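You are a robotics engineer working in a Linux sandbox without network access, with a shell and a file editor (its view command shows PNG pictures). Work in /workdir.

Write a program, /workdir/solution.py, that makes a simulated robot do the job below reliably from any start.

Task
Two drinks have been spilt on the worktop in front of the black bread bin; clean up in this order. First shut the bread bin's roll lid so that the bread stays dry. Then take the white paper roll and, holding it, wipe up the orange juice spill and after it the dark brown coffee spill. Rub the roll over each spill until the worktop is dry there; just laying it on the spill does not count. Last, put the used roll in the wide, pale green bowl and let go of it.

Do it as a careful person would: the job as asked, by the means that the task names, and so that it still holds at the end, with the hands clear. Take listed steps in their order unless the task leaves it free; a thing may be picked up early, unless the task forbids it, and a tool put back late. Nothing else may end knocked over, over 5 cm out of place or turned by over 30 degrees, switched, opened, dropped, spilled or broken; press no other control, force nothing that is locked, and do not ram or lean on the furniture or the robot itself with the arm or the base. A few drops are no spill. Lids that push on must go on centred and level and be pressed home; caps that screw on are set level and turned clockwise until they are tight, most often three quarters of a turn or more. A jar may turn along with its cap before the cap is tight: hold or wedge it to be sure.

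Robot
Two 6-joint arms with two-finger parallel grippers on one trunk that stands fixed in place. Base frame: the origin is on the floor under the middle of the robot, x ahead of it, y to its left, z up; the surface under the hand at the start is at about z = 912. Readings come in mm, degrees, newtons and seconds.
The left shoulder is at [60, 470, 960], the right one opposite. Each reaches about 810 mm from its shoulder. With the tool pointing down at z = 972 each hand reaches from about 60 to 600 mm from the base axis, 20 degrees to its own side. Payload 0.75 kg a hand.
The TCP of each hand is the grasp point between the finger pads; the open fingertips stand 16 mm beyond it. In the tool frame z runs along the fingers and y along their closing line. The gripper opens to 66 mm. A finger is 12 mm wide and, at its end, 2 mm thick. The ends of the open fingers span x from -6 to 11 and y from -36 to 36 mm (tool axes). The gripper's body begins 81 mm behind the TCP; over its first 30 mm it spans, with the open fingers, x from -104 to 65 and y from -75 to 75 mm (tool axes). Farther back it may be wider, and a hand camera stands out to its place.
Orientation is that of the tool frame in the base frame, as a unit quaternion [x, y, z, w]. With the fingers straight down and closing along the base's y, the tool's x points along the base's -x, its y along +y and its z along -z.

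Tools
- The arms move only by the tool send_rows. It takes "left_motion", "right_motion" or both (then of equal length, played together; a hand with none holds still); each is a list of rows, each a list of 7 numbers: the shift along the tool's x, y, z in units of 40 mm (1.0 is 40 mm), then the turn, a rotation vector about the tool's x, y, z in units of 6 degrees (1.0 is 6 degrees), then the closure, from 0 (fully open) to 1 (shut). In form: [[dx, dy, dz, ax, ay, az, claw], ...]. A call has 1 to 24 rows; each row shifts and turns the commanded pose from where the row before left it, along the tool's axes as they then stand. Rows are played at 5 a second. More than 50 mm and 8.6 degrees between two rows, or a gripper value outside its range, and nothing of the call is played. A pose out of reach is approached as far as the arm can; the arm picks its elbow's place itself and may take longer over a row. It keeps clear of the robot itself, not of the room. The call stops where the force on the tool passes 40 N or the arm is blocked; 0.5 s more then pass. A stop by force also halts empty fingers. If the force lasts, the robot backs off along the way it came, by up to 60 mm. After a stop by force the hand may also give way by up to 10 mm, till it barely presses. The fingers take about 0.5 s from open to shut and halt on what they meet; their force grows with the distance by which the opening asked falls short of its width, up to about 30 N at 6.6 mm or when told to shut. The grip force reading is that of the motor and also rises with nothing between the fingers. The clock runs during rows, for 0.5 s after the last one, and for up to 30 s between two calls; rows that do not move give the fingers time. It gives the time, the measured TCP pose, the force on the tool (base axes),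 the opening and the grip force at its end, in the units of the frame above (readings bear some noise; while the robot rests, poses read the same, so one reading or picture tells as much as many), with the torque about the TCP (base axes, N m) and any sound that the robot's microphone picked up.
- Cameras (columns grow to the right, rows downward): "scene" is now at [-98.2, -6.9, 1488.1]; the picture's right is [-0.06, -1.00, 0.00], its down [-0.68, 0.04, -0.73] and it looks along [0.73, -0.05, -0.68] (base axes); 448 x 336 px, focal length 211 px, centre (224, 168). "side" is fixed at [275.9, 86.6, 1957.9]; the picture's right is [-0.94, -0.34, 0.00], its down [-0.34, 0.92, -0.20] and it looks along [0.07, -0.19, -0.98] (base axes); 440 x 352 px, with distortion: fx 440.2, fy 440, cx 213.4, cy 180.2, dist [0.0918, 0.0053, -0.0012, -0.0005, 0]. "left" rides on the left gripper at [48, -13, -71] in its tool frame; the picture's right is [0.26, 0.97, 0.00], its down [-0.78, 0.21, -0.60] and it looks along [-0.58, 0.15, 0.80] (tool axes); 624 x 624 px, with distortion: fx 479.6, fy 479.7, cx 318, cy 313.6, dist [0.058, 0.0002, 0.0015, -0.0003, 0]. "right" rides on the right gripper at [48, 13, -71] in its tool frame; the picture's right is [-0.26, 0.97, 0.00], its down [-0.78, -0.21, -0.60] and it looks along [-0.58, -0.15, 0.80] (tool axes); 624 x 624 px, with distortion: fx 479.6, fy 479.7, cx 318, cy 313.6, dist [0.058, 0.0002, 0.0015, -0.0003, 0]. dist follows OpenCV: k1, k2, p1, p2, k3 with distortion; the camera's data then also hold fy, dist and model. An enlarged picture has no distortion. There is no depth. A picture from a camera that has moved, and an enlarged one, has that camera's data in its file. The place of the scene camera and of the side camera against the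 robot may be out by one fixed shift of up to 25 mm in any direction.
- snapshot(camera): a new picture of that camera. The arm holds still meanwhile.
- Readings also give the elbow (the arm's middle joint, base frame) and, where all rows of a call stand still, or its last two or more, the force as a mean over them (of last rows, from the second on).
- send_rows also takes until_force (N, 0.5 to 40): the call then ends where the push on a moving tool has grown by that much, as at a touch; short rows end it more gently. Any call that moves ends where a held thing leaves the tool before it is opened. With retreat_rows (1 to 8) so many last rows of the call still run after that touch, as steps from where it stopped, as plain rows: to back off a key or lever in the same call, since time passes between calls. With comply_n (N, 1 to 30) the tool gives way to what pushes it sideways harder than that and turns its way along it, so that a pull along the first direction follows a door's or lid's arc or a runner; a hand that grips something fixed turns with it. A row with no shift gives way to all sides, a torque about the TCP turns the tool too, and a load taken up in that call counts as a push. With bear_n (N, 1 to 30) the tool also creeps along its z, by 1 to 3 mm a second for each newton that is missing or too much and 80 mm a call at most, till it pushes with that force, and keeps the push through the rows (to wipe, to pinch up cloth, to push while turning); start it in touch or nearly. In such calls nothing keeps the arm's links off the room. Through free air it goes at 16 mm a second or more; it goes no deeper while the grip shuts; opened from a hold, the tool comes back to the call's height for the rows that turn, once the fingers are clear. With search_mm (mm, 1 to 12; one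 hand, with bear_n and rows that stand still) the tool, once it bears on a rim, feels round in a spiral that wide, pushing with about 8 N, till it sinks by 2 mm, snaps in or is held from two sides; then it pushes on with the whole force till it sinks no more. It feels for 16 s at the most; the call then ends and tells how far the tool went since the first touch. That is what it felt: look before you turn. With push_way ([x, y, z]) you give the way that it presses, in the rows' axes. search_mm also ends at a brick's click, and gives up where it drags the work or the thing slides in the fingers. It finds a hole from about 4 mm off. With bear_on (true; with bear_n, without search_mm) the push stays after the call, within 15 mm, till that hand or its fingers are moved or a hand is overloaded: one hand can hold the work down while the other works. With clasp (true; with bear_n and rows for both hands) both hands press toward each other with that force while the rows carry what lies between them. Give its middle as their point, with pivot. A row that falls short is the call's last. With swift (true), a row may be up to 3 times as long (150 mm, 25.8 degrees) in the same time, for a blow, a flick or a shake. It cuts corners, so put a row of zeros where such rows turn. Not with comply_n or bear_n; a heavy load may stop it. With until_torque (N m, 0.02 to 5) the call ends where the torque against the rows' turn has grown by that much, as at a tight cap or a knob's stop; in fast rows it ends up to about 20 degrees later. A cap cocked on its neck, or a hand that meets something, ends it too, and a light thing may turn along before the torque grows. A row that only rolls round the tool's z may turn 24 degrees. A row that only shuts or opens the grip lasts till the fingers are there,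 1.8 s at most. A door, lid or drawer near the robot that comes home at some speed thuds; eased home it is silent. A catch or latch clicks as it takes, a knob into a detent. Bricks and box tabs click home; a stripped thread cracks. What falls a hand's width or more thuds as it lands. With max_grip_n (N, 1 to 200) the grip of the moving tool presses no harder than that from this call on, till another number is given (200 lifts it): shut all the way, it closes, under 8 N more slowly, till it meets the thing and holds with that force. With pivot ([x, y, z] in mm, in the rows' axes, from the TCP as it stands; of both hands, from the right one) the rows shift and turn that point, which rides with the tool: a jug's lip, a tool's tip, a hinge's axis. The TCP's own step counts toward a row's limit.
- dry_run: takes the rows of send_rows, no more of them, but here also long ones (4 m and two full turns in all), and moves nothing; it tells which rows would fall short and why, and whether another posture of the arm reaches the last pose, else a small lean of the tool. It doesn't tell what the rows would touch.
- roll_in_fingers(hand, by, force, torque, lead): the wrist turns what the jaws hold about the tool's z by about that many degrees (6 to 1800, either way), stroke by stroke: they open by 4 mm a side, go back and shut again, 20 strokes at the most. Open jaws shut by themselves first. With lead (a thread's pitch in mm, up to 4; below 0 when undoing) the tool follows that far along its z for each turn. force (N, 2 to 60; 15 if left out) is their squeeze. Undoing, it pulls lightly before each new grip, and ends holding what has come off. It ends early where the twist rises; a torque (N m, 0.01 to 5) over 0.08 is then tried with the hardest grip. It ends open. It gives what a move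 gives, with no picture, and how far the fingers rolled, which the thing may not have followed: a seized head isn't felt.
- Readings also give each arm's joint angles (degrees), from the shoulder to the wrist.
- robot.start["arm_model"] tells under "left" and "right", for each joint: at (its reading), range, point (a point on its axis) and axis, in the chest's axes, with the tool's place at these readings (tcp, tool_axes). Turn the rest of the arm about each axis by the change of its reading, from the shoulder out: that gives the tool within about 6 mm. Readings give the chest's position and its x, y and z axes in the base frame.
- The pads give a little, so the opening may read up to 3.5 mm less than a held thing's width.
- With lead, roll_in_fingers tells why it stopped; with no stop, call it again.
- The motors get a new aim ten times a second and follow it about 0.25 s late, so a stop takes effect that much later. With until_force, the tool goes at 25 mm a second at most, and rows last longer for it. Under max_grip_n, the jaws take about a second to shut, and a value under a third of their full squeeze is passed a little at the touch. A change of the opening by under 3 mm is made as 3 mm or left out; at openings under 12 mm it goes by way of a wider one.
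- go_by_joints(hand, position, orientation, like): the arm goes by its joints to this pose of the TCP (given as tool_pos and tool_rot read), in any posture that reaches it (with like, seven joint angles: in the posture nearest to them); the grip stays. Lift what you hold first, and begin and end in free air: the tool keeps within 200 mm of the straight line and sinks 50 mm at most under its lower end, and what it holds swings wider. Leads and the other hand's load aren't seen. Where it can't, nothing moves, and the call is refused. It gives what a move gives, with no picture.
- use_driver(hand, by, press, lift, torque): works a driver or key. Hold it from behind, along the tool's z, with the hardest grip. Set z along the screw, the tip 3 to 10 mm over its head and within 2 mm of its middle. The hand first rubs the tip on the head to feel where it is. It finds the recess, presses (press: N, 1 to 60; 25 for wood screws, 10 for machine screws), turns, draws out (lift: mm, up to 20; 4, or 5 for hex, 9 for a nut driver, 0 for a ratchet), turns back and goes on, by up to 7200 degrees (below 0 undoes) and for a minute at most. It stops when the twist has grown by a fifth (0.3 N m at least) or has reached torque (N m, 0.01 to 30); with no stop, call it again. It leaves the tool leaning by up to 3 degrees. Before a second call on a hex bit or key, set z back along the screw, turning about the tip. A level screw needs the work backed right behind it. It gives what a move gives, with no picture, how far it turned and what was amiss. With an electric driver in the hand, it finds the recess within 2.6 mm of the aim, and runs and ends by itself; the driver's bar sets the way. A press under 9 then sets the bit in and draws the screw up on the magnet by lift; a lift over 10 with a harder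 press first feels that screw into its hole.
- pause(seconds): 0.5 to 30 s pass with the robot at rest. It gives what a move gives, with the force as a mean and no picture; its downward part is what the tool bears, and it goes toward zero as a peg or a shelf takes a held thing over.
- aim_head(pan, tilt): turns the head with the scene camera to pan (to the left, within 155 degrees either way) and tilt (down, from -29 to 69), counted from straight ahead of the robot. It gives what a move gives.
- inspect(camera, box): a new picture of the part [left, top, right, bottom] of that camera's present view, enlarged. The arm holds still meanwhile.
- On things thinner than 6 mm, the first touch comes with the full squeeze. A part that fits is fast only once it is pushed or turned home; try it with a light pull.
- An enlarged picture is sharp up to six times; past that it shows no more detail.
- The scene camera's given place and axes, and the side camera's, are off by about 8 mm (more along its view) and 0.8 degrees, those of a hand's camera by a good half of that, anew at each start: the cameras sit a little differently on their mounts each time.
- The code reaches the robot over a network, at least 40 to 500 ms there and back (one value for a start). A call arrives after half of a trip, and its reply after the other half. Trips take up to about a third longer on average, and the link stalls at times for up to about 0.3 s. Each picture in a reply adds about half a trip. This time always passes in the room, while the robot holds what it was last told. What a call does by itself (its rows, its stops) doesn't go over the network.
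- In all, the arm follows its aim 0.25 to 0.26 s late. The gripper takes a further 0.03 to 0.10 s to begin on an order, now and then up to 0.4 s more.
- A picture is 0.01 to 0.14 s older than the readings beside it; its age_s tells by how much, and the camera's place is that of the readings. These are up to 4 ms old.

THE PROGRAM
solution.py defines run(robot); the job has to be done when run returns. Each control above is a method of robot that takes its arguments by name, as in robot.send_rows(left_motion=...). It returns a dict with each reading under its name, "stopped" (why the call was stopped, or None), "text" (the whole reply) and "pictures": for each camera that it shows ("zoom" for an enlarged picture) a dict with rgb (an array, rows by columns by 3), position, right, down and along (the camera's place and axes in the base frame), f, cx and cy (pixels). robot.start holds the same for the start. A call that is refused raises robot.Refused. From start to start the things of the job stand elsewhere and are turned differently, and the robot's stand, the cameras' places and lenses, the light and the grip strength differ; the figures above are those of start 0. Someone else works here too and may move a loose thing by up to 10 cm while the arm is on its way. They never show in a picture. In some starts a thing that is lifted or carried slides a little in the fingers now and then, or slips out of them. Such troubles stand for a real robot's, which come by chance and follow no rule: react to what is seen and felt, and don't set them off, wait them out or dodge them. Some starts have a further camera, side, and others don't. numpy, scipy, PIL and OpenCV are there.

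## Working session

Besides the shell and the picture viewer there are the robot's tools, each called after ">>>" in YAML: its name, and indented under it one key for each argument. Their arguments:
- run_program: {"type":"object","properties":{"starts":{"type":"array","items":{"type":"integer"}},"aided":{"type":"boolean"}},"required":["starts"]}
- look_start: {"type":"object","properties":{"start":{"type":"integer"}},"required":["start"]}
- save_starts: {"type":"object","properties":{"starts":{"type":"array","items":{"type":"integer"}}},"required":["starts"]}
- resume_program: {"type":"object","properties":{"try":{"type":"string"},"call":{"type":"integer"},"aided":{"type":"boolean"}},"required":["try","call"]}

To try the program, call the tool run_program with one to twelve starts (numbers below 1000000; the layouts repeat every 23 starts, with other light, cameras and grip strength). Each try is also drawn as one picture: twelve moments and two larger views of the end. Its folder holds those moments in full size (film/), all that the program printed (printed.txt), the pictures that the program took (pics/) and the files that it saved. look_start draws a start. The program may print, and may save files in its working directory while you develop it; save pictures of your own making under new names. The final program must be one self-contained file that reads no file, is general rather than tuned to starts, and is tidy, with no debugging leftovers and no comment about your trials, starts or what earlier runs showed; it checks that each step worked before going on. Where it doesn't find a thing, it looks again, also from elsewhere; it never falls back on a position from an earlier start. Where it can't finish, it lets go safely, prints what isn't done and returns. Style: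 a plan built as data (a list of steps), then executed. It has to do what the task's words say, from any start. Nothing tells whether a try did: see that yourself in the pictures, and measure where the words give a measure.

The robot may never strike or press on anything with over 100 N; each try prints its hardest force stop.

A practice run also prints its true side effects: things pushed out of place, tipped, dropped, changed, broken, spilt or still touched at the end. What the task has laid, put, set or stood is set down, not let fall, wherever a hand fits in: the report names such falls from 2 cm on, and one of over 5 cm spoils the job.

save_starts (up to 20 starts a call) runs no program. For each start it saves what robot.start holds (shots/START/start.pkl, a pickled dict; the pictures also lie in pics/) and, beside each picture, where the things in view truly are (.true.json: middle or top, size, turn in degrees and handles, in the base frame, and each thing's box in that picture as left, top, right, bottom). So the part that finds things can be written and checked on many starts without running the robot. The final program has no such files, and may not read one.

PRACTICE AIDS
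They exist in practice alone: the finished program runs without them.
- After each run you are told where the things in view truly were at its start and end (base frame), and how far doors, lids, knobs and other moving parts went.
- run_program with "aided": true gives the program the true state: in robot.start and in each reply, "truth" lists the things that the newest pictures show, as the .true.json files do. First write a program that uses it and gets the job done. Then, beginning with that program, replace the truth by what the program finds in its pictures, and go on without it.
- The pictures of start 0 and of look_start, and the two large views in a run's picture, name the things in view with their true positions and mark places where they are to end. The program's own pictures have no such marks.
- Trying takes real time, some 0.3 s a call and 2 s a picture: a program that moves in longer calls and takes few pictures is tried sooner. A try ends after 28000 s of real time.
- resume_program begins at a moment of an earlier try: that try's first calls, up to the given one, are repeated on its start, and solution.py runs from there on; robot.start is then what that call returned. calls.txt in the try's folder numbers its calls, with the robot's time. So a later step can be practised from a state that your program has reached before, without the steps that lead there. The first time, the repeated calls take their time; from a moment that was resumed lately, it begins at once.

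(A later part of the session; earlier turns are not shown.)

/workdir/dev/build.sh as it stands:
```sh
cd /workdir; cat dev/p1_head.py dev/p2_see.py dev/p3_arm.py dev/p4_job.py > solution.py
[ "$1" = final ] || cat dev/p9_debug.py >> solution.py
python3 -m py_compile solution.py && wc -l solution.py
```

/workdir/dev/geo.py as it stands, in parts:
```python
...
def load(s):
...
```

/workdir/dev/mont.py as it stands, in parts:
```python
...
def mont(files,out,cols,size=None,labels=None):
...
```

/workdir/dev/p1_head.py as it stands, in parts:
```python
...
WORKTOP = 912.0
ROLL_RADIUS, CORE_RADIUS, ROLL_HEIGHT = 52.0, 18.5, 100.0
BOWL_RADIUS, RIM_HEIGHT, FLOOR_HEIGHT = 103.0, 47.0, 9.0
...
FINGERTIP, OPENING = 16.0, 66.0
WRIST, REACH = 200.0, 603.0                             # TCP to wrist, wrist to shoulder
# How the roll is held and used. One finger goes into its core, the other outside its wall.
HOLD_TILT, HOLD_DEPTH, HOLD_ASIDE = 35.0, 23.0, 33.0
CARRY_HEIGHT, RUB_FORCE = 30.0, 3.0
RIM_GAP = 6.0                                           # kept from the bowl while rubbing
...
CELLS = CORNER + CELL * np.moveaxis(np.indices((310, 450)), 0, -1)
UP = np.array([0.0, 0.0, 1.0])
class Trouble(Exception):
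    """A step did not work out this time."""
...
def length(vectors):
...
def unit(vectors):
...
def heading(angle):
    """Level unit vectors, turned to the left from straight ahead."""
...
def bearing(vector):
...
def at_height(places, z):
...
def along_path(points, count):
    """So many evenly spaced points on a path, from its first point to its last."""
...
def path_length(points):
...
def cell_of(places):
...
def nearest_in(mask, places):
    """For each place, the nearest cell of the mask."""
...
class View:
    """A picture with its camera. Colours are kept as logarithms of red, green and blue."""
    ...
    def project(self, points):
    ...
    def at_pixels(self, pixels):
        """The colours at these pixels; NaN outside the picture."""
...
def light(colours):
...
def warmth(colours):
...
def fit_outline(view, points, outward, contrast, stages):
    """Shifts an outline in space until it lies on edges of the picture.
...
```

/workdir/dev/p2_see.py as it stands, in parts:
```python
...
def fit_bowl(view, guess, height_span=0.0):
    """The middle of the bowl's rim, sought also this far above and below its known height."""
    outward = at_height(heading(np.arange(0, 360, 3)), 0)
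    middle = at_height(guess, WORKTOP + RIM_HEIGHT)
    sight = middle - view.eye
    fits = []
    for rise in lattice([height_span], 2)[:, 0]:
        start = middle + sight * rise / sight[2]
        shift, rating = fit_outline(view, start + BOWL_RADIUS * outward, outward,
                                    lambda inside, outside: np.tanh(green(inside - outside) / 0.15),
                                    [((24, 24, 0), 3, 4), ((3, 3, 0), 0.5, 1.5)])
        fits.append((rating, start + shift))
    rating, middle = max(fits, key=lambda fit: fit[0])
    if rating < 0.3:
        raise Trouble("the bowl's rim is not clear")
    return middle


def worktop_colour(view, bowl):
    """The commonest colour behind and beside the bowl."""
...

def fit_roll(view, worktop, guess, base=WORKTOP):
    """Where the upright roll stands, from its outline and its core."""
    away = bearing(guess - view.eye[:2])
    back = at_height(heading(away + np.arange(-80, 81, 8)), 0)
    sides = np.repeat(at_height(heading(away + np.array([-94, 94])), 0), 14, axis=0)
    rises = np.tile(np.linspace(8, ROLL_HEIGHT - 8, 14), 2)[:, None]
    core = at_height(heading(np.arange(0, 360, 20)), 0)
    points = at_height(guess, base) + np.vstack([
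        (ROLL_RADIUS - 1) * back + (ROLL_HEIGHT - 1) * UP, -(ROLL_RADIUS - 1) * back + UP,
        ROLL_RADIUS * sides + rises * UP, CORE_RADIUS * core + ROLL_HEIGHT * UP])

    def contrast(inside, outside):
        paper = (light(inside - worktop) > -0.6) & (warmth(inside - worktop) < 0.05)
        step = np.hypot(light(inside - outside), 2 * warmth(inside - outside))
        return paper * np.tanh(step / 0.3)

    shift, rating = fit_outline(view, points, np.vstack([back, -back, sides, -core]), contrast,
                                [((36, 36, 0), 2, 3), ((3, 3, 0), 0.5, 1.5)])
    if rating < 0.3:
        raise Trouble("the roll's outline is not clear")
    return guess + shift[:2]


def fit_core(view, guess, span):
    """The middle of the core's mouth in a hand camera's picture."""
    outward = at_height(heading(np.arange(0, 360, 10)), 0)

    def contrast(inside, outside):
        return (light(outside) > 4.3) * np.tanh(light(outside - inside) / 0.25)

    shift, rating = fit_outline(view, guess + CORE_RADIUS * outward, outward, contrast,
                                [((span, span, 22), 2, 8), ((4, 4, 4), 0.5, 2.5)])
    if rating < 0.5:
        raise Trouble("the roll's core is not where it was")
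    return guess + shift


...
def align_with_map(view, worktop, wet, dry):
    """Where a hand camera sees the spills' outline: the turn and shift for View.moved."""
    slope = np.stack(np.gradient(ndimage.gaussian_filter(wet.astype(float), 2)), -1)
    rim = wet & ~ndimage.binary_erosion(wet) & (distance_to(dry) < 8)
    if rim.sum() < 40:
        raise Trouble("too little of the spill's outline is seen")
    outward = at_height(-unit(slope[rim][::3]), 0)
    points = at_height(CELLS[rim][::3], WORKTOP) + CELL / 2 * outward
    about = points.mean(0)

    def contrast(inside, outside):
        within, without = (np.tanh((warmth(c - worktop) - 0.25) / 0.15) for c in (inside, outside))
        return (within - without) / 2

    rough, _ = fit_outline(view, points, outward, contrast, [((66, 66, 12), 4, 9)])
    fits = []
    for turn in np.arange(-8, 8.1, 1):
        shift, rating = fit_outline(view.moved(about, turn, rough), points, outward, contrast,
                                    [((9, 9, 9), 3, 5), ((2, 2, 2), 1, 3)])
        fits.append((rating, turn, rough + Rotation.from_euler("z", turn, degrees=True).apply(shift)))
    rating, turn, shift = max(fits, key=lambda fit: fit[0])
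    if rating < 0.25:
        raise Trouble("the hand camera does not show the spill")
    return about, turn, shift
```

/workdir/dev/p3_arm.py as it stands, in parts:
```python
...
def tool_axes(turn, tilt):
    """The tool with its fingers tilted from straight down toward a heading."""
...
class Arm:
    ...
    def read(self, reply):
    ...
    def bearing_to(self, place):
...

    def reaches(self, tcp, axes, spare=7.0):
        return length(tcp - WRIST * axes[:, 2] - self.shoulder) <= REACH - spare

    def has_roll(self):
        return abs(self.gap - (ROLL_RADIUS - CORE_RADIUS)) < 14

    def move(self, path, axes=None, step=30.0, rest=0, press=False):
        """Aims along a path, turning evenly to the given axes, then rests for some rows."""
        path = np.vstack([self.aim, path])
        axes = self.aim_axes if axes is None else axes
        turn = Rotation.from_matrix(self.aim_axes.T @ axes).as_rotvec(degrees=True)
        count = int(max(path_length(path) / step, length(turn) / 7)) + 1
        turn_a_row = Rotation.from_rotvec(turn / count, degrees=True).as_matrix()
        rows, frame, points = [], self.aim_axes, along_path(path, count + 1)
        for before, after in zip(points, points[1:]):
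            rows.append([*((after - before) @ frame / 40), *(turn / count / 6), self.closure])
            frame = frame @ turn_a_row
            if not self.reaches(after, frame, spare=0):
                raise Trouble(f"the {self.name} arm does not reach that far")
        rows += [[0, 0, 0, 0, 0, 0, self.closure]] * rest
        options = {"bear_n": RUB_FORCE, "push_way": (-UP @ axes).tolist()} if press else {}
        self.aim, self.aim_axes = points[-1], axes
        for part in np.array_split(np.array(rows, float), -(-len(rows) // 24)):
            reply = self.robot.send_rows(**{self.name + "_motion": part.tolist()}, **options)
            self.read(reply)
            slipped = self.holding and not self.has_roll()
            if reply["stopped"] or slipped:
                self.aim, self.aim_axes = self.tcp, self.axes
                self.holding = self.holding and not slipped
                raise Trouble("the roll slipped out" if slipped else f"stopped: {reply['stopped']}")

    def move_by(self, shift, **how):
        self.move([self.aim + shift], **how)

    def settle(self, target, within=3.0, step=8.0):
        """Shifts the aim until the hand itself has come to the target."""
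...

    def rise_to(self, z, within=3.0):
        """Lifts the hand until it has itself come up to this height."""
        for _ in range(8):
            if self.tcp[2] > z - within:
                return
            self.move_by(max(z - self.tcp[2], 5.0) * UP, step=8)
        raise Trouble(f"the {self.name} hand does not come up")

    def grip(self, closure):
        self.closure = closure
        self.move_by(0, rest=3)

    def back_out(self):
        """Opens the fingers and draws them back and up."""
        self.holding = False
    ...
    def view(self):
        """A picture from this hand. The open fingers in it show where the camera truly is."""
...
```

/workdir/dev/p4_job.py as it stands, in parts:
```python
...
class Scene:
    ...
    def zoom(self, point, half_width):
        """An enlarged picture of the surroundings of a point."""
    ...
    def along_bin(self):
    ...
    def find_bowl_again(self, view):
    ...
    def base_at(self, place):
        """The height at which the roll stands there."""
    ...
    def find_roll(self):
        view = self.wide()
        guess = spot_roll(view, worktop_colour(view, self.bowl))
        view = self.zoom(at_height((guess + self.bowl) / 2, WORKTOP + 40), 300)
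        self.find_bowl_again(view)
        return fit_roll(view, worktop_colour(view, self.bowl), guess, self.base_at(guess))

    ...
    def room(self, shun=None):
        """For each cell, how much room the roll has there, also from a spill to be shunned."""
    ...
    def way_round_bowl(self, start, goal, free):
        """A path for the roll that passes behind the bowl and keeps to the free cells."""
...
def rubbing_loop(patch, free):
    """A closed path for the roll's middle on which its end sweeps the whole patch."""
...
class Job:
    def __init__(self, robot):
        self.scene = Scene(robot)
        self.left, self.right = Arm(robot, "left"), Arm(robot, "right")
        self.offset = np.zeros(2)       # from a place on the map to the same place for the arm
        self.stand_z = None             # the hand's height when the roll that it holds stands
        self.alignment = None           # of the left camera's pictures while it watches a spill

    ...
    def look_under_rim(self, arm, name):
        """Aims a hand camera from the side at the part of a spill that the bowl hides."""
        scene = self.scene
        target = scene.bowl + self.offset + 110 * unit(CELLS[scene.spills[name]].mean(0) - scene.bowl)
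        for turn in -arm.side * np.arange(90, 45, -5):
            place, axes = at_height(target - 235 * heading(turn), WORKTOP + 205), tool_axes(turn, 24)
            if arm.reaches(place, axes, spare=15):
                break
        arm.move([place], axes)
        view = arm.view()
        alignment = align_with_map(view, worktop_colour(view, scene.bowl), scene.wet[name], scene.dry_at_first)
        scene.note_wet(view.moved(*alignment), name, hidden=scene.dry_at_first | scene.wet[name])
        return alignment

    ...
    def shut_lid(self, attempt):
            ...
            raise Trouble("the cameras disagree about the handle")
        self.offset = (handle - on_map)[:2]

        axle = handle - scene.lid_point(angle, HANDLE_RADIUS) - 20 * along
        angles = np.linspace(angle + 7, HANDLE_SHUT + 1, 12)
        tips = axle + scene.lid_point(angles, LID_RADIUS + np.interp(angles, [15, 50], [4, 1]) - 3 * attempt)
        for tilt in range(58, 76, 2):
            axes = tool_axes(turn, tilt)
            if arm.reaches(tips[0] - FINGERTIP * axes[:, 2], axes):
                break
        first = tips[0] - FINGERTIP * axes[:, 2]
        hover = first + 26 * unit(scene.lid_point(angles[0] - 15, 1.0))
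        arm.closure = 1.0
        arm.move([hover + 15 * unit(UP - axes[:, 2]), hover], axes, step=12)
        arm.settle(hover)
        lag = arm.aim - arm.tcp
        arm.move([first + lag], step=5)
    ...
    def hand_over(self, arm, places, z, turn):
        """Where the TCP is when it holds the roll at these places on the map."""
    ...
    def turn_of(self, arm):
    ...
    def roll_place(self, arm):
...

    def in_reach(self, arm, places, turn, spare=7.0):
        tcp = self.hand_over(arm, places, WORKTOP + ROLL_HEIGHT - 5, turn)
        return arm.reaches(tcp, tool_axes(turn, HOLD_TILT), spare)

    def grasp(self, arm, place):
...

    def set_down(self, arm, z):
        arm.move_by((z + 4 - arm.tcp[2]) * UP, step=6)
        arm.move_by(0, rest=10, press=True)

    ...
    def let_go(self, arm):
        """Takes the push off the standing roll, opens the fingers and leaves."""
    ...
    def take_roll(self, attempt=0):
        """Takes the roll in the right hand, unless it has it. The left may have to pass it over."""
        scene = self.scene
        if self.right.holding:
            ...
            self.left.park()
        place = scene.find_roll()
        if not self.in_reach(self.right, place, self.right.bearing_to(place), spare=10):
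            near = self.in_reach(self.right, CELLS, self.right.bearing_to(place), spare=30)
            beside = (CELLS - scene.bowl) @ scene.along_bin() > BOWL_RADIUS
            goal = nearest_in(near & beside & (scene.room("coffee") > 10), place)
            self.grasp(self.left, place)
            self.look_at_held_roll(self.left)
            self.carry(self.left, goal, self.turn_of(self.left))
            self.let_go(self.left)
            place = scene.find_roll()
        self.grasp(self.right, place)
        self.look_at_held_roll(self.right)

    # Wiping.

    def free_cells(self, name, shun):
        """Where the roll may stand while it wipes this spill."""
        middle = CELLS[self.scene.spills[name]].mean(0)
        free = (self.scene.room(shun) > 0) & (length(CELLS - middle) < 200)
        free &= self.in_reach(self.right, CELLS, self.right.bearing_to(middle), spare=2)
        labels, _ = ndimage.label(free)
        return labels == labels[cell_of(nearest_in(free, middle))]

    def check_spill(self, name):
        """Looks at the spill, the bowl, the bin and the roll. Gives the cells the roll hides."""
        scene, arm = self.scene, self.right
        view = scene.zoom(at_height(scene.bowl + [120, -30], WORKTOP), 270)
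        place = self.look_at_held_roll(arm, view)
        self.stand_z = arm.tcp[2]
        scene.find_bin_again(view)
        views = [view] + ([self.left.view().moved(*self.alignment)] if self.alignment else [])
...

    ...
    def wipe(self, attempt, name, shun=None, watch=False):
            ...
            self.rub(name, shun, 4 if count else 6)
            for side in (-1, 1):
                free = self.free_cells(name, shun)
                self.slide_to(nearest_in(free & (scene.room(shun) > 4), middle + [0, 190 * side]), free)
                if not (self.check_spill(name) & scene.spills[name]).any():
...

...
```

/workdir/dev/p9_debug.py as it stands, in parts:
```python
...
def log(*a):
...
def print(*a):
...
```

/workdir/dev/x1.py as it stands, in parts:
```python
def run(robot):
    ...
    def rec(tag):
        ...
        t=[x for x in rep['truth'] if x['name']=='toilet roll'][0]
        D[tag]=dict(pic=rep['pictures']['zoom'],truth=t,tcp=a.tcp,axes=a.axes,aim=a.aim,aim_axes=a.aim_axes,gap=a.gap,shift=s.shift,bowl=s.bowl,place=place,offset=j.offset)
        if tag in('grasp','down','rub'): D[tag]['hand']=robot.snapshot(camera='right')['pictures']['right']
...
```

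View /workdir/dev/m1.png

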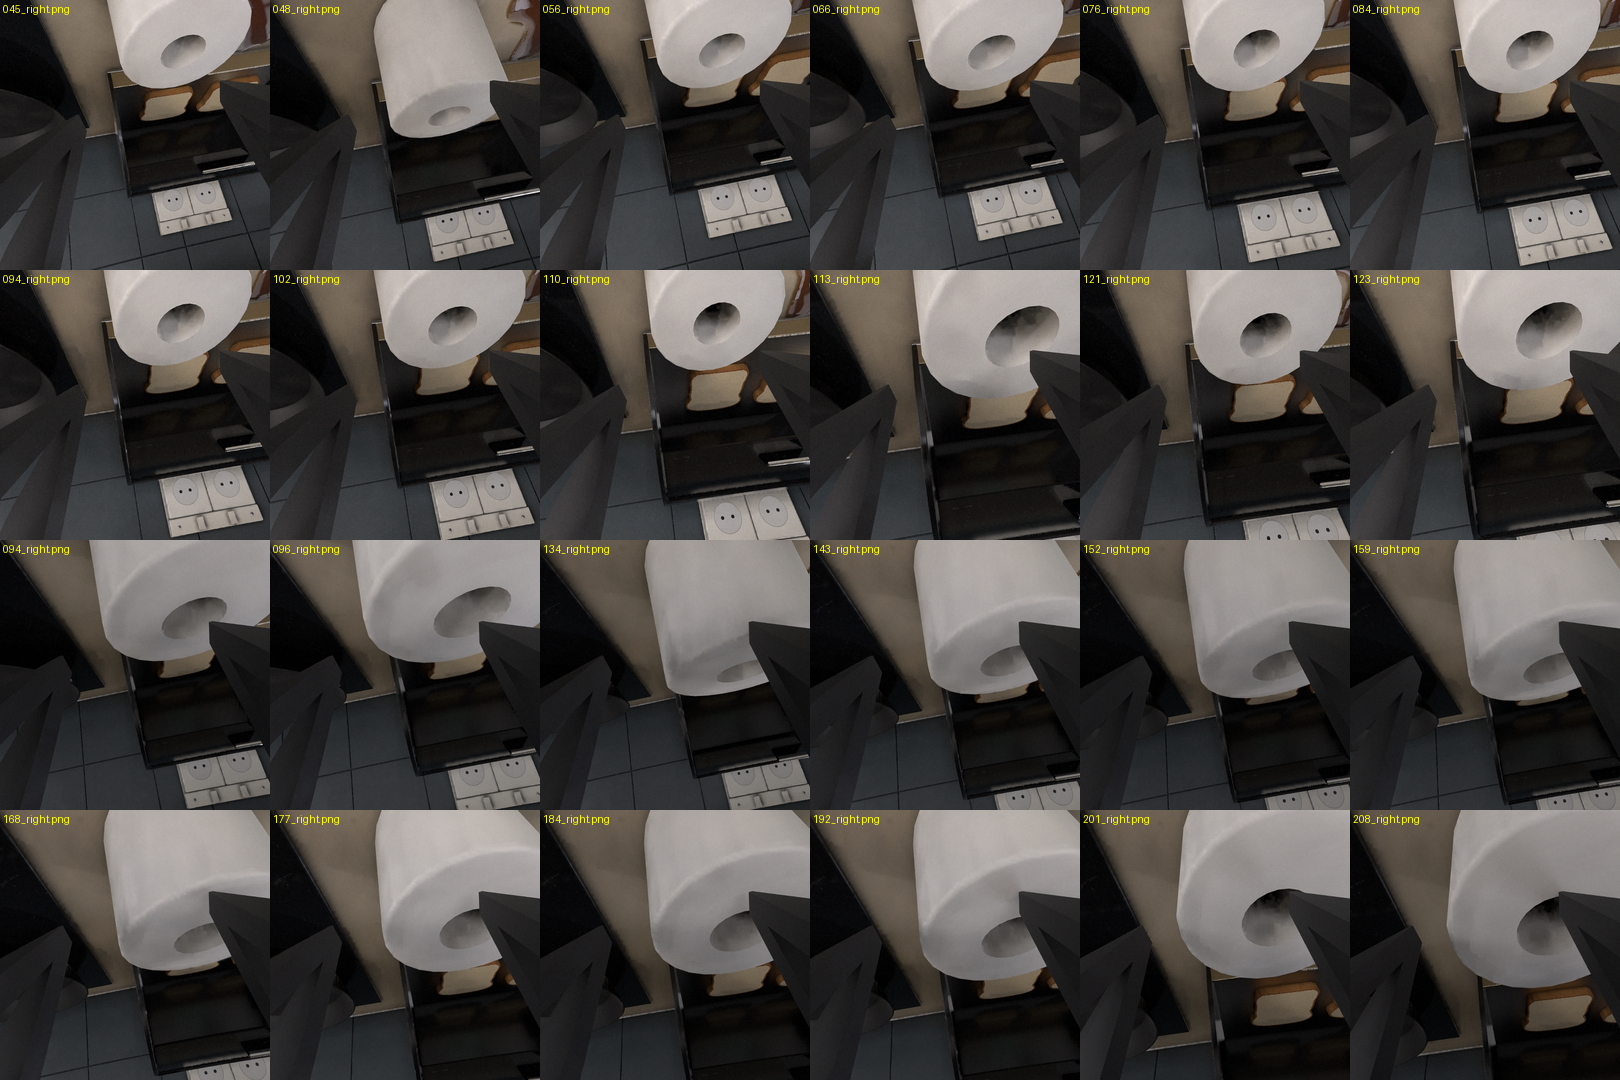

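```bash
cd /workdir; cat > dev/t13.py <<'E'
import sys,json,glob,numpy as np; sys.path.insert(0,'dev')
exec(open('dev/p1_head.py').read()+open('dev/p2_see.py').read())
from PIL import Image, ImageDraw
np.set_printoptions(precision=1,suppress=True)
def pic(f):
    j=json.load(open(f[:-4]+'.json')); j['rgb']=np.array(Image.open(f).convert('RGB')); return j
ims=[]
for n in ('045','048','056','066','076','094','110','113'):
    p=pic(f'runs/016_start0/pics/{n}_right.png'); v=View(p)
    C=np.array([[-0.26,0.97,0],[-0.78,-0.21,-0.60],[-0.58,-0.15,0.80]]).T; T=v.axes.T@np.linalg.inv(C)
    v=View(p,T@[0.4,-6.3,0.7]); g=np.array([482,-290,1012.]) if n=='045' else np.array([547,-287,1012.])
    outward = at_height(heading(np.arange(0, 360, 10)), 0)
    def contrast(inside, outside): return (light(outside) > 4.3) * np.tanh(light(outside - inside) / 0.25)
    sh,r=fit_outline(v,g+CORE_RADIUS*outward,outward,contrast,[((36,36,22),2,8),((4,4,4),0.5,2.5)])
    px=v.project(g+sh+CORE_RADIUS*outward); ac=2.5*unit(v.project(g+sh+(CORE_RADIUS+.5)*outward)-px)
    print(n,g+sh,round(r,2),(light(v.at_pixels(px+ac)-v.at_pixels(px-ac))[::3]*100).astype(int))
    im=Image.fromarray(p['rgb']); d=ImageDraw.Draw(im)
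    for u in px: d.point(tuple(u),fill=(255,0,0)); d.ellipse([u[0]-1,u[1]-1,u[0]+1,u[1]+1],fill=(255,0,0))
    ims.append(im.crop((250,0,624,330)))
from mont import mont; mont(ims,'dev/m1.png',4)
E
python3 dev/t13.py
```

```text
045 [ 481.  -290.5 1006. ] 0.53 [  0  -4  -2  10  30  53 105  84  38  32  14   4]
048 [ 538. -285. 1011.] 0.45 [ 0 -1  3 -1 14 15 18 36 30 16 22 18]
056 [ 550.  -283.5 1000. ] 0.47 [ 3  0  0  2 36 80 91 64 38 14  2 -2]
066 [ 555.5 -279.5  994. ] 0.43 [ 4  1  3  4 43 44 42 93 37  0 -1 -2]
076 [ 546. -288. 1003.] 0.54 [  3   1  -1   7  39 115  96  73  66  41   9   0]
094 [ 549.5 -285.   998. ] 0.5 [ 1  1  4  3 36 96 74 64 68  9 11  0]
110 [ 548.5 -287.   996. ] 0.53 [  5   3   2   5  43 123  58  68 125   7   1   3]
113 [ 541.  -287.5 1009.5] 0.52 [ -5  -2   0   0  30  50 128 174  58  28  23  15]
```

View /workdir/dev/m1.png

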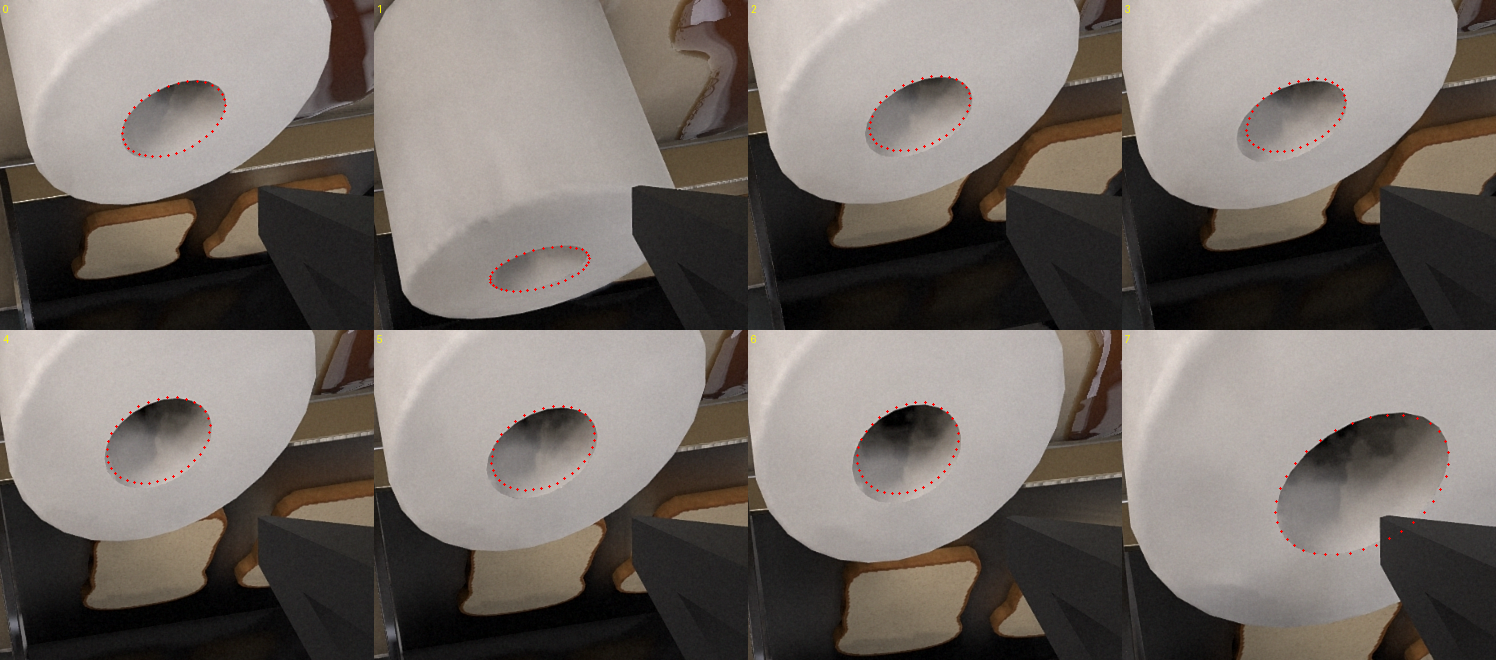

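```bash
cd /workdir; cat > dev/t13.py <<'E'
import sys,json,glob,re,numpy as np; sys.path.insert(0,'dev')
exec(open('dev/p1_head.py').read()+open('dev/p2_see.py').read())
from PIL import Image, ImageDraw
np.set_printoptions(precision=1,suppress=True)
def pic(f):
    j=json.load(open(f[:-4]+'.json')); j['rgb']=np.array(Image.open(f).convert('RGB')); return j
def new(view,guess,span):
    outward = at_height(heading(np.arange(0, 360, 6)), 0)
    def contrast(inside, outside):
        step=light(outside - inside)+2*warmth(inside-outside)
        return (light(outside) > 4.3) * (light(inside) > 2.5)*(np.tanh(step / 0.06)+np.tanh(step/0.3))/2
    return fit_outline(view,guess+CORE_RADIUS*outward,outward,contrast,[((span,span,22),2,6),((6,6,6),1,2.5),((1,1,1),0.5,2)])
ims=[];lab=[]
for run in ('015_start0','015_start2','015_start3','015_start4','015_start7','016_start0','016_start4'):
    L=[l for l in open(f'runs/{run}/log.txt') if 'snapshot right' in l]
    F=sorted(glob.glob(f'runs/{run}/pics/*_right.png'))[1:]
    out=[]
    for k,(l,f) in enumerate(zip(L,F)):
        m=re.search(r"'toilet', \[([^\]]*)\]",l)
        if not m or (run=='016_start4' and k>11) or (run=='016_start0' and k in range(6,12)): continue
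        g=np.array(eval(m.group(1)))+[0,0,50]; p=pic(f); v=View(p)
        outward = at_height(heading(np.arange(0, 360, 10)), 0)
        try: o=fit_core(v,g,30)-g
        except Trouble: o=np.zeros(3)
        sh,r=new(v,g,30); out.append(f'{o}>{sh} {r:.2f}')
        if len(ims)<40 and k<7:
            px=v.project(g+sh+CORE_RADIUS*outward); im=Image.fromarray(p['rgb']); d=ImageDraw.Draw(im)
            for u in px: d.ellipse([u[0]-1,u[1]-1,u[0]+1,u[1]+1],fill=(255,0,0))
            c=px.mean(0); ims.append(im.crop((c[0]-120,c[1]-100,c[0]+120,c[1]+100))); lab.append(f'{run[4:]} {k} {r:.2f}')
    print(run,' | '.join(out).replace('  ',' '))
from mont import mont; mont(ims,'dev/m1.png',7,labels=lab)
E
python3 dev/t13.py
```

```text
015_start0 [ 4.  11.5 -12. ]>[ 2.  6.5 -7.5] 0.97 | [-1.  9.5 -6. ]>[-0.5 10.5 -6.5] 0.66 | [ 0. 10.5 -6. ]>[ 0. 10. -5.5] 0.69
015_start2 [ 4. 22.5 -6. ]>[ 1.5 17. -2. ] 0.90 | [-4.  9.5 0.5]>[-4.  9.5 0.5] 0.80 | [-4.5 9.5 0.5]>[-4.5 10.  0. ] 0.75
015_start3 [-1.5 0. -6. ]>[-1.5 0. -6. ] 0.98 | [-3. 2. -6.]>[-3.5 1. -5.5] 0.78 | [-4.  0.5 -4.5]>[-3.5 1. -5. ] 0.79 | [-4.  1. -4.5]>[-4.  1. -4.5] 0.80
015_start4 [ 3.5 3. -4. ]>[ 0.5 -2.  1. ] 0.96 | [-1.5 1.  5. ]>[-4. 0. 7.] 0.63 | [-0.5 -2.  1. ]>[-0.5 -2.  1. ] 0.91 | [-4.5 -2.  2.5]>[-3.5 -1.  1.5] 0.65 | [-5. -1.5 3. ]>[-5. -1.5 3. ] 0.57
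015_start7 [-0.5 -8. -7.5]>[ 0. -7. -8.] 0.97 | [ 1.5 -7. -7. ]>[ 1.5 -6.5 -7.5] 0.87 | [ 2. -7. -6.5]>[ 1.5 -7.5 -6.5] 0.79
016_start0 [ 7.5 13. -16. ]>[ 3.5 5.5 -8. ] 0.97 | [ 0.  7.5 -6. ]>[ 0.  7.5 -6. ] 0.79 | [-0.5 7.5 -5. ]>[ 0.  8. -5.5] 0.75 | [ 4. 4. -4.]>[ 3.  3.5 -3. ] 0.71 | [0. 0. 0.]>[ 0.5 8. -2. ] 0.58 | [0. 0. 0.]>[ 7.5 8. -9.5] 0.56 | [0. 0. 0.]>[ 1.  5. -2.5] 0.56 | [ 8.5  7. -16. ]>[ 5.  5. -10.] 0.64 | [0. 0. 0.]>[ 13.  13. -23.5] 0.46 | [ 5.  5.5 -10. ]>[ 5.5  6. -11. ] 0.58 | [0. 0. 0.]>[ 13.5 13. -25. ] 0.49 | [ 5.  3.5 -14. ]>[ 7.  4. -19.] 0.68 | [ 1.5 4. -2.5]>[ 5.  8. -13.] 0.44 | [ 1.5 5. -2.5]>[ 2.5 6.5 -5.5] 0.53 | [ 3.5 4.5 -7. ]>[ 2. 3. -2.] 0.65 | [ 3. 5. -6.]>[ 4.  6. -8.5] 0.53 | [ 2. 6. -4.]>[ 2.  5.5 -3. ] 0.61
016_start4 [ 2. -2.5 0.5]>[ 2. -2. 0.] 0.98 | [-9.  2.5 4. ]>[-9.  2.5 4. ] 0.97 | [-1.5 -1.  3.5]>[-1.5 -1.  3.5] 0.93 | [-1. -1.  1.5]>[-1. -0.5 1. ] 0.84 | [-1. -4.5 2. ]>[-2. -4.5 3. ] 0.76 | [-2. -2.  1.5]>[-4. -3. 3.] 0.69 | [-2.5 -1.  1.5]>[-4.5 -2.5 3.5] 0.63 | [-6. -2.  3.5]>[-3. -1.5 1.5] 0.64 | [-2. -1. 2.]>[-3. -2. 3.] 0.70 | [-3. -1. 2.]>[-3. -1. 2.] 0.62 | [0. 0. 0.]>[-1.  1.5 1.5] 0.46 | [0. 0. 0.]>[-2.5 -1.  2. ] 0.56
```

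View /workdir/dev/m1.png

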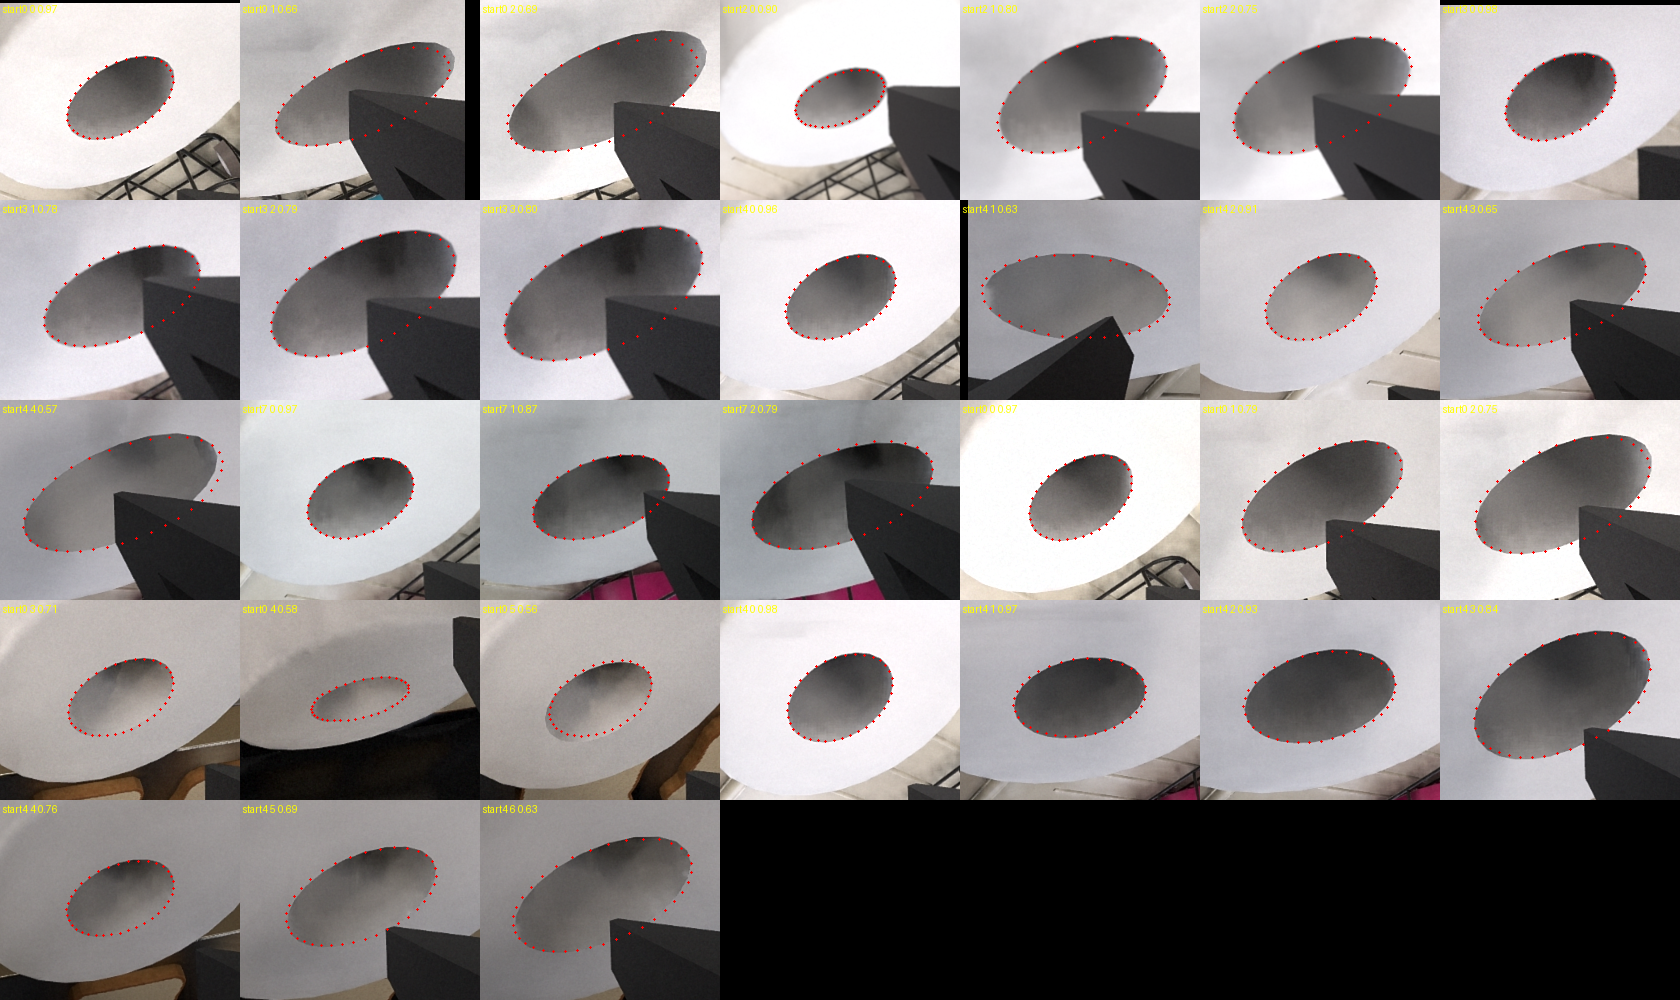

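```bash
cd /workdir; python3 - <<'E'
s=open('dev/p2_see.py').read()
a=s.index('def fit_roll('); b=s.index('def fit_core(')
s=s[:a]+'''def fit_roll(view, worktop, guess, base=WORKTOP, hinge=None):
    """Where the roll's top is, from its outline and its core, and how far it leans about a hinge."""
    away = bearing(guess - view.eye[:2])
    back = at_height(heading(away + np.arange(-80, 81, 8)), 0)
    sides = np.repeat(at_height(heading(away + np.array([-94, 94])), 0), 14, axis=0)
    drops = np.tile(np.linspace(8, ROLL_HEIGHT - 8, 14), 2)[:, None]
    core = at_height(heading(np.arange(0, 360, 20)), 0)
    points = np.vstack([(ROLL_RADIUS - 1) * back - UP, -(ROLL_RADIUS - 1) * back - (ROLL_HEIGHT - 1) * UP,
                        ROLL_RADIUS * sides - drops * UP, CORE_RADIUS * core])
    outward = np.vstack([back, -back, sides, -core])

    def contrast(inside, outside):
        paper = (light(inside - worktop) > -0.6) & (warmth(inside - worktop) < 0.05)
        step = np.hypot(light(inside - outside), 2 * warmth(inside - outside))
        return paper * np.tanh(step / 0.3)

    fits = []
    for lean in [0] if hinge is None else range(-9, 31, 3):
        turn = Rotation.from_rotvec(lean * (UP if hinge is None else hinge), degrees=True)
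        top = at_height(guess, base + heading(abs(lean)) @ [ROLL_HEIGHT, ROLL_RADIUS])
        shift, rating = fit_outline(view, top + turn.apply(points), turn.apply(outward), contrast,
                                    [((36, 36, 0), 2, 3), ((3, 3, 0), 0.5, 1.5)])
        fits.append((rating, guess + shift[:2], lean))
    rating, place, lean = max(fits, key=lambda fit: fit[0])
    if rating < 0.3:
        raise Trouble("the roll's outline is not clear")
    return place, lean


'''+s[b:]
s=s.replace('''[((span, span, 22), 2, 8), ((4, 4, 4), 0.5, 2.5)])
    if rating < 0.5:''','''[((span, span, 22), 2, 8), ((4, 4, 4), 0.5, 2.5)])
    if rating < 0.36:''').replace("np.tanh(light(outside - inside) / 0.25)","np.tanh(light(outside - inside) / 0.2)")
open('dev/p2_see.py','w').write(s)
E
cat > dev/t14.py <<'E'
import sys,pickle,time,numpy as np
exec(open('dev/p1_head.py').read()+open('dev/p2_see.py').read().replace("    if rating < 0.3:\n        raise Trouble(\"the roll's outline is not clear\")\n    return place, lean","    return place,lean,rating"))
np.set_printoptions(precision=0,suppress=True)
for s in (0,3,4,7):
    D=pickle.load(open(f'runs/015_start{s}/data.pkl','rb')); o=''
    for t in ('grasp','down','rub','dL7','rubL7'):
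        d=D[t]; v=View(d['pic'],d['shift']); t0=time.time()
        p,l,r=fit_roll(v,worktop_colour(v,d['bowl']),d['place'],hinge=-d['aim_axes'][:,1] if 'L7' not in t else -D['rub']['aim_axes'][:,1])
        o+=f"{t} true {d['truth']['tilt']} fit {l} r {r:.2f} d {p-d['place']} | "
    print(s,o,round(time.time()-t0,2))
E
python3 dev/t14.py
```

```text
0 grasp true 1 fit 3 r 0.32 d [ 0. -7.] | down true 18 fit 21 r 0.53 d [-10.   0.] | rub true 27 fit 30 r 0.44 d [-14.  -2.] | dL7 true 26 fit 27 r 0.52 d [-20.  -4.] | rubL7 true 26 fit 27 r 0.49 d [-20.  -4.] |  0.17
3 grasp true 3 fit 6 r 0.36 d [ -4. -12.] | down true 18 fit 21 r 0.43 d [-10.  -3.] | rub true 22 fit 24 r 0.54 d [-12.  -3.] | dL7 true 22 fit 21 r 0.47 d [-16.  -5.] | rubL7 true 21 fit 21 r 0.43 d [-18.  -4.] |  0.16
4 grasp true 2 fit 3 r 0.38 d [ -1. -10.] | down true 16 fit 18 r 0.44 d [ 0. -6.] | rub true 19 fit 24 r 0.47 d [-11.  -2.] | dL7 true 18 fit 21 r 0.39 d [-15.  -5.] | rubL7 true 19 fit 18 r 0.38 d [-12. -10.] |  0.17
7 grasp true 3 fit 3 r 0.37 d [-9. -1.] | down true 3 fit 3 r 0.39 d [-1. -6.] | rub true 10 fit 12 r 0.44 d [-14.  -5.] | dL7 true 11 fit 9 r 0.36 d [-10.   4.] | rubL7 true 19 fit 21 r 0.43 d [-12.  -4.] |  0.16
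```

```bash
cd /workdir; python3 - <<'E'
def sub(s,a,b):
    assert s.count(a)==1,(s.count(a),a); return s.replace(a,b)
s=open('dev/p1_head.py').read()
s=sub(s,'''HOLD_TILT, HOLD_DEPTH, HOLD_ASIDE = 35.0, 23.0, 33.0
''','''# The fingers slant no more than the reach needs, and go only a little way in: a slanted finger
# that spans much of the round core holds the jaws wider apart and levers the roll over.
HOLD_TILTS, HOLD_ASIDE, SNUG_GAP = range(16, 37, 2), 33.0, 29.6
''')
open('dev/p1_head.py','w').write(s)
s=open('dev/p2_see.py').read()
s=sub(s,'''    if rating < 0.3:
        raise Trouble("the roll's outline''','''    if rating < 0.25:
        raise Trouble("the roll's outline''')
open('dev/p2_see.py','w').write(s)

s=open('dev/p3_arm.py').read()
a=s.index('    def reaches('); b=s.index('    def has_roll')
s=s[:a]+'''    def overreach(self, tcp, axes):
        """By how much the TCP is too far out from the shoulder; below zero it is within reach."""
        wrist = tcp - WRIST * axes[:, 2] - self.shoulder
        return length(wrist[..., :2]) - np.sqrt(np.maximum(REACH ** 2 - wrist[..., 2] ** 2, 0))

    def drawn_in(self, tcp, axes):
        return tcp - max(self.overreach(tcp, axes), 0) * unit(at_height(tcp - self.shoulder, 0))

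'''+s[b:]
a=s.index('    def move(self'); b=s.index('        for part in np.array_split')
s=s[:a]+'''    def move(self, path, axes=None, step=30.0, rest=0, press=False):
        """Aims along a path as far as it is in reach, turning evenly to the given axes."""
        path = np.vstack([self.aim, path])
        axes = self.aim_axes if axes is None else axes
        turn = Rotation.from_matrix(self.aim_axes.T @ axes).as_rotvec(degrees=True)
        count = int(max(path_length(path) / step, length(turn) / 7)) + 1
        turn_a_row = Rotation.from_rotvec(turn / count, degrees=True).as_matrix()
        rows = []
        for point in along_path(path, count + 1)[1:]:
            frame = self.aim_axes @ turn_a_row
            point = self.drawn_in(point, frame)
            rows.append([*((point - self.aim) @ self.aim_axes / 40), *(turn / count / 6), self.closure])
            self.aim, self.aim_axes = point, frame
        rows += [[0, 0, 0, 0, 0, 0, self.closure]] * rest
        options = {"bear_n": RUB_FORCE, "push_way": (-UP @ axes).tolist()} if press else {}
'''+s[b:]
s=sub(s,'''                raise Trouble("the roll slipped out" if slipped else f"stopped: {reply['stopped']}")
''','''                raise Trouble("the roll slipped out" if slipped else f"stopped: {reply['stopped']}")
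        if press:
            self.aim = at_height(self.aim, self.tcp[2])
''')
a=s.index('    def rise_to('); b=s.index('    def grip(')
s=s[:a]+'''    def rise_to(self, z, within=3.0):
        """Lifts the hand until it has itself come up to this height."""
        for _ in range(14):
            if self.tcp[2] > z - within:
                return
            self.move_by(max(z - self.tcp[2], 3.5) * UP, step=8)
        raise Trouble(f"the {self.name} hand does not come up")

    def sink_to(self, z, within=1.5):
        for _ in range(8):
            if self.tcp[2] > z + within:
                self.move_by(min(z - self.tcp[2], -3.0) * UP, step=8)

'''+s[b:]
open('dev/p3_arm.py','w').write(s)

s=open('dev/p4_job.py').read()
s=sub(s,"return fit_roll(view, worktop_colour(view, self.bowl), guess, self.base_at(guess))","return fit_roll(view, worktop_colour(view, self.bowl), guess, self.base_at(guess))[0]")
s=sub(s,"arm.reaches(place, axes, spare=15)","arm.overreach(place, axes) < -15")
s=sub(s,"arm.reaches(tips[0] - FINGERTIP * axes[:, 2], axes)","arm.overreach(tips[0] - FINGERTIP * axes[:, 2], axes) < -7")
s=sub(s,'''        self.stand_z = None ''','''        self.tilt = HOLD_TILTS[-1]      # of the fingers that hold the roll
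        self.stand_z = None ''')
a=s.index('    def in_reach('); b=s.index('    def set_down(')
s=s[:a]+'''    def in_reach(self, arm, places, turn, tilt, spare, lift=0.0):
        tcp = self.hand_over(arm, places, WORKTOP + ROLL_HEIGHT + lift, turn)
        return arm.overreach(tcp, tool_axes(turn, tilt)) < -spare

    def tilt_for(self, arm, places):
        """The least tilt of the fingers at which the arm reaches all these places."""
        for tilt in HOLD_TILTS:
            if all(self.in_reach(arm, place, arm.bearing_to(place), tilt, 10) for place in places):
                break
        return tilt

    def grasp(self, arm, place, tilt):
        """Guides one finger into the roll's core by the hand camera, and pinches the wall."""
        self.tilt = tilt
        axes = tool_axes(arm.bearing_to(place) + 5 * arm.side, tilt)
        depth = 29 - 0.4 * tilt
        to_tcp = -axes @ [1.25, -arm.side * OPENING / 2, FINGERTIP - depth]
        core = at_height(place + self.offset, self.scene.base_at(place) + ROLL_HEIGHT)
        far = core + to_tcp - 110 * axes[:, 2]
        arm.move([far + 25 * UP - 35 * axes[:, 2], far], axes)
        core = fit_core(arm.view(), core, 36)
        for back in (55, 30, 30, 30):
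            arm.move_by(core + to_tcp - back * axes[:, 2] - arm.tcp, step=10)
            before, core = core, fit_core(arm.view(), core, 30)
            if back < 40 and length(core - before) < 5:
                break
        else:
            raise Trouble("the roll's core is not clear")
        goal = core + to_tcp
        aside = goal - arm.tcp - ((goal - arm.tcp) @ axes[:, 2]) * axes[:, 2]
        arm.move([arm.aim + aside, arm.aim + goal - arm.tcp], step=4)
        if length(goal - arm.tcp) < 14:
            arm.settle(goal, within=3.5, step=4)
        if length(goal - arm.tcp) > 8:
            raise Trouble("the finger does not go into the core")
        self.pinch(arm)
        self.stand_z = arm.tcp[2] - (self.scene.base_at(place) - WORKTOP)

    def pinch(self, arm):
        """Shuts the fingers on the wall, a little higher or lower until their gap is snug."""
        arm.grip(1.0)
        for _ in range(2):
            rise = np.clip((arm.gap - SNUG_GAP) / 0.42, -3, 7) if arm.has_roll() else -7
            if -2.2 < rise < 1.8:
                break
            z = arm.tcp[2] + rise
            arm.grip(0.1)
            (arm.rise_to if rise > 0 else arm.sink_to)(z, within=1.5)
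            arm.grip(1.0)
        if not arm.has_roll():
            raise Trouble("the fingers missed the roll's wall")
        arm.holding = True

    def look_at_held_roll(self, arm, view=None):
        """Sets the offset anew from where the held roll stands. Lets go of it if it leans."""
        scene, place = self.scene, self.roll_place(arm)
        view = view or scene.zoom(at_height((place + scene.bowl) / 2, WORKTOP + 40), 280)
        scene.find_bowl_again(view)
        try:
            seen, lean = fit_roll(view, worktop_colour(view, scene.bowl), place, scene.base_at(place),
                                  hinge=-arm.aim_axes[:, 1])
        except Trouble:
            return
        if abs(lean) > 10:
            self.let_go(arm)
            raise Trouble("the roll had turned in the fingers")
        self.offset = self.offset + place - seen

    def carry(self, arm, goal, turn):
        """Lifts the roll, takes it behind the bowl to the goal and stands it there."""
        scene, start = self.scene, self.roll_place(arm)
        from_bowl = length(start - scene.bowl) < BOWL_RADIUS
        z = self.stand_z + (RIM_HEIGHT + 15 if from_bowl else CARRY_HEIGHT)
        arm.rise_to(z)
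        path = [goal] if from_bowl else scene.way_round_bowl(start, goal, scene.room() > 12)
        turns = np.linspace(self.turn_of(arm), turn, len(path) + 1)[1:]
        for part in np.array_split(np.arange(len(path)), 1 + len(path) // 20):
            points = self.hand_over(arm, np.array(path)[part], arm.aim[2], turns[part])
            arm.move(points, tool_axes(turns[part[-1]], self.tilt), step=14)
            arm.rise_to(z, within=8)
        self.set_down(arm, self.stand_z)

'''+s[b:]
a=s.index('        place = scene.find_roll()\n        if not self.in_reach'); b=s.index('    def check_spill')
s=s[:a]+'''        place = scene.find_roll()
        turn = self.right.bearing_to(place)
        if not self.in_reach(self.right, place, turn, HOLD_TILTS[-1], 6):
            near = self.in_reach(self.right, CELLS, turn, HOLD_TILTS[-1], 30)
            beside = (CELLS - scene.bowl) @ scene.along_bin() > BOWL_RADIUS
            goal = nearest_in(near & beside & (scene.room("coffee") > 10), place)
            self.grasp(self.left, place, self.tilt_for(self.left, [place, goal]))
            self.look_at_held_roll(self.left)
            self.carry(self.left, goal, self.turn_of(self.left))
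            self.let_go(self.left)
            place = scene.find_roll()
        farthest = rubbing_loop(scene.spills["coffee"], scene.room() > 0)
        self.grasp(self.right, place, self.tilt_for(self.right, [place, *farthest]))
        self.look_at_held_roll(self.right)

    # Wiping.

    def free_cells(self, name, shun):
        """Where the roll may stand while it wipes this spill."""
        scene = self.scene
        middle = CELLS[scene.spills[name]].mean(0)
        free = (scene.room(shun) > 0) & ((CELLS - scene.bowl) @ scene.inward > 0)
        free &= self.in_reach(self.right, CELLS, self.right.bearing_to(middle), self.tilt, 0)
        labels, _ = ndimage.label(free)
        return labels == labels[cell_of(nearest_in(free, middle))]

'''+s[b:]
s=sub(s,"        place = self.look_at_held_roll(arm, view)\n        self.stand_z = arm.tcp[2]\n","        self.look_at_held_roll(arm, view)\n        place, self.stand_z = self.roll_place(arm), arm.tcp[2]\n")
s=sub(s,"tool_axes(turn, HOLD_TILT),\n                 step=4","tool_axes(turn, self.tilt),\n                 step=4")
s=sub(s,"for side in (-1, 1):\n                free","for aside in (-190, 130):\n                free")
s=sub(s,"middle + [0, 190 * side]","middle + [0, aside]")
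open('dev/p4_job.py','w').write(s)
E
grep -n "HOLD_TILT\b\|HOLD_DEPTH\|reaches(" dev/p[1-4]*.py; bash dev/build.sh
```

```text
1115 solution.py
```

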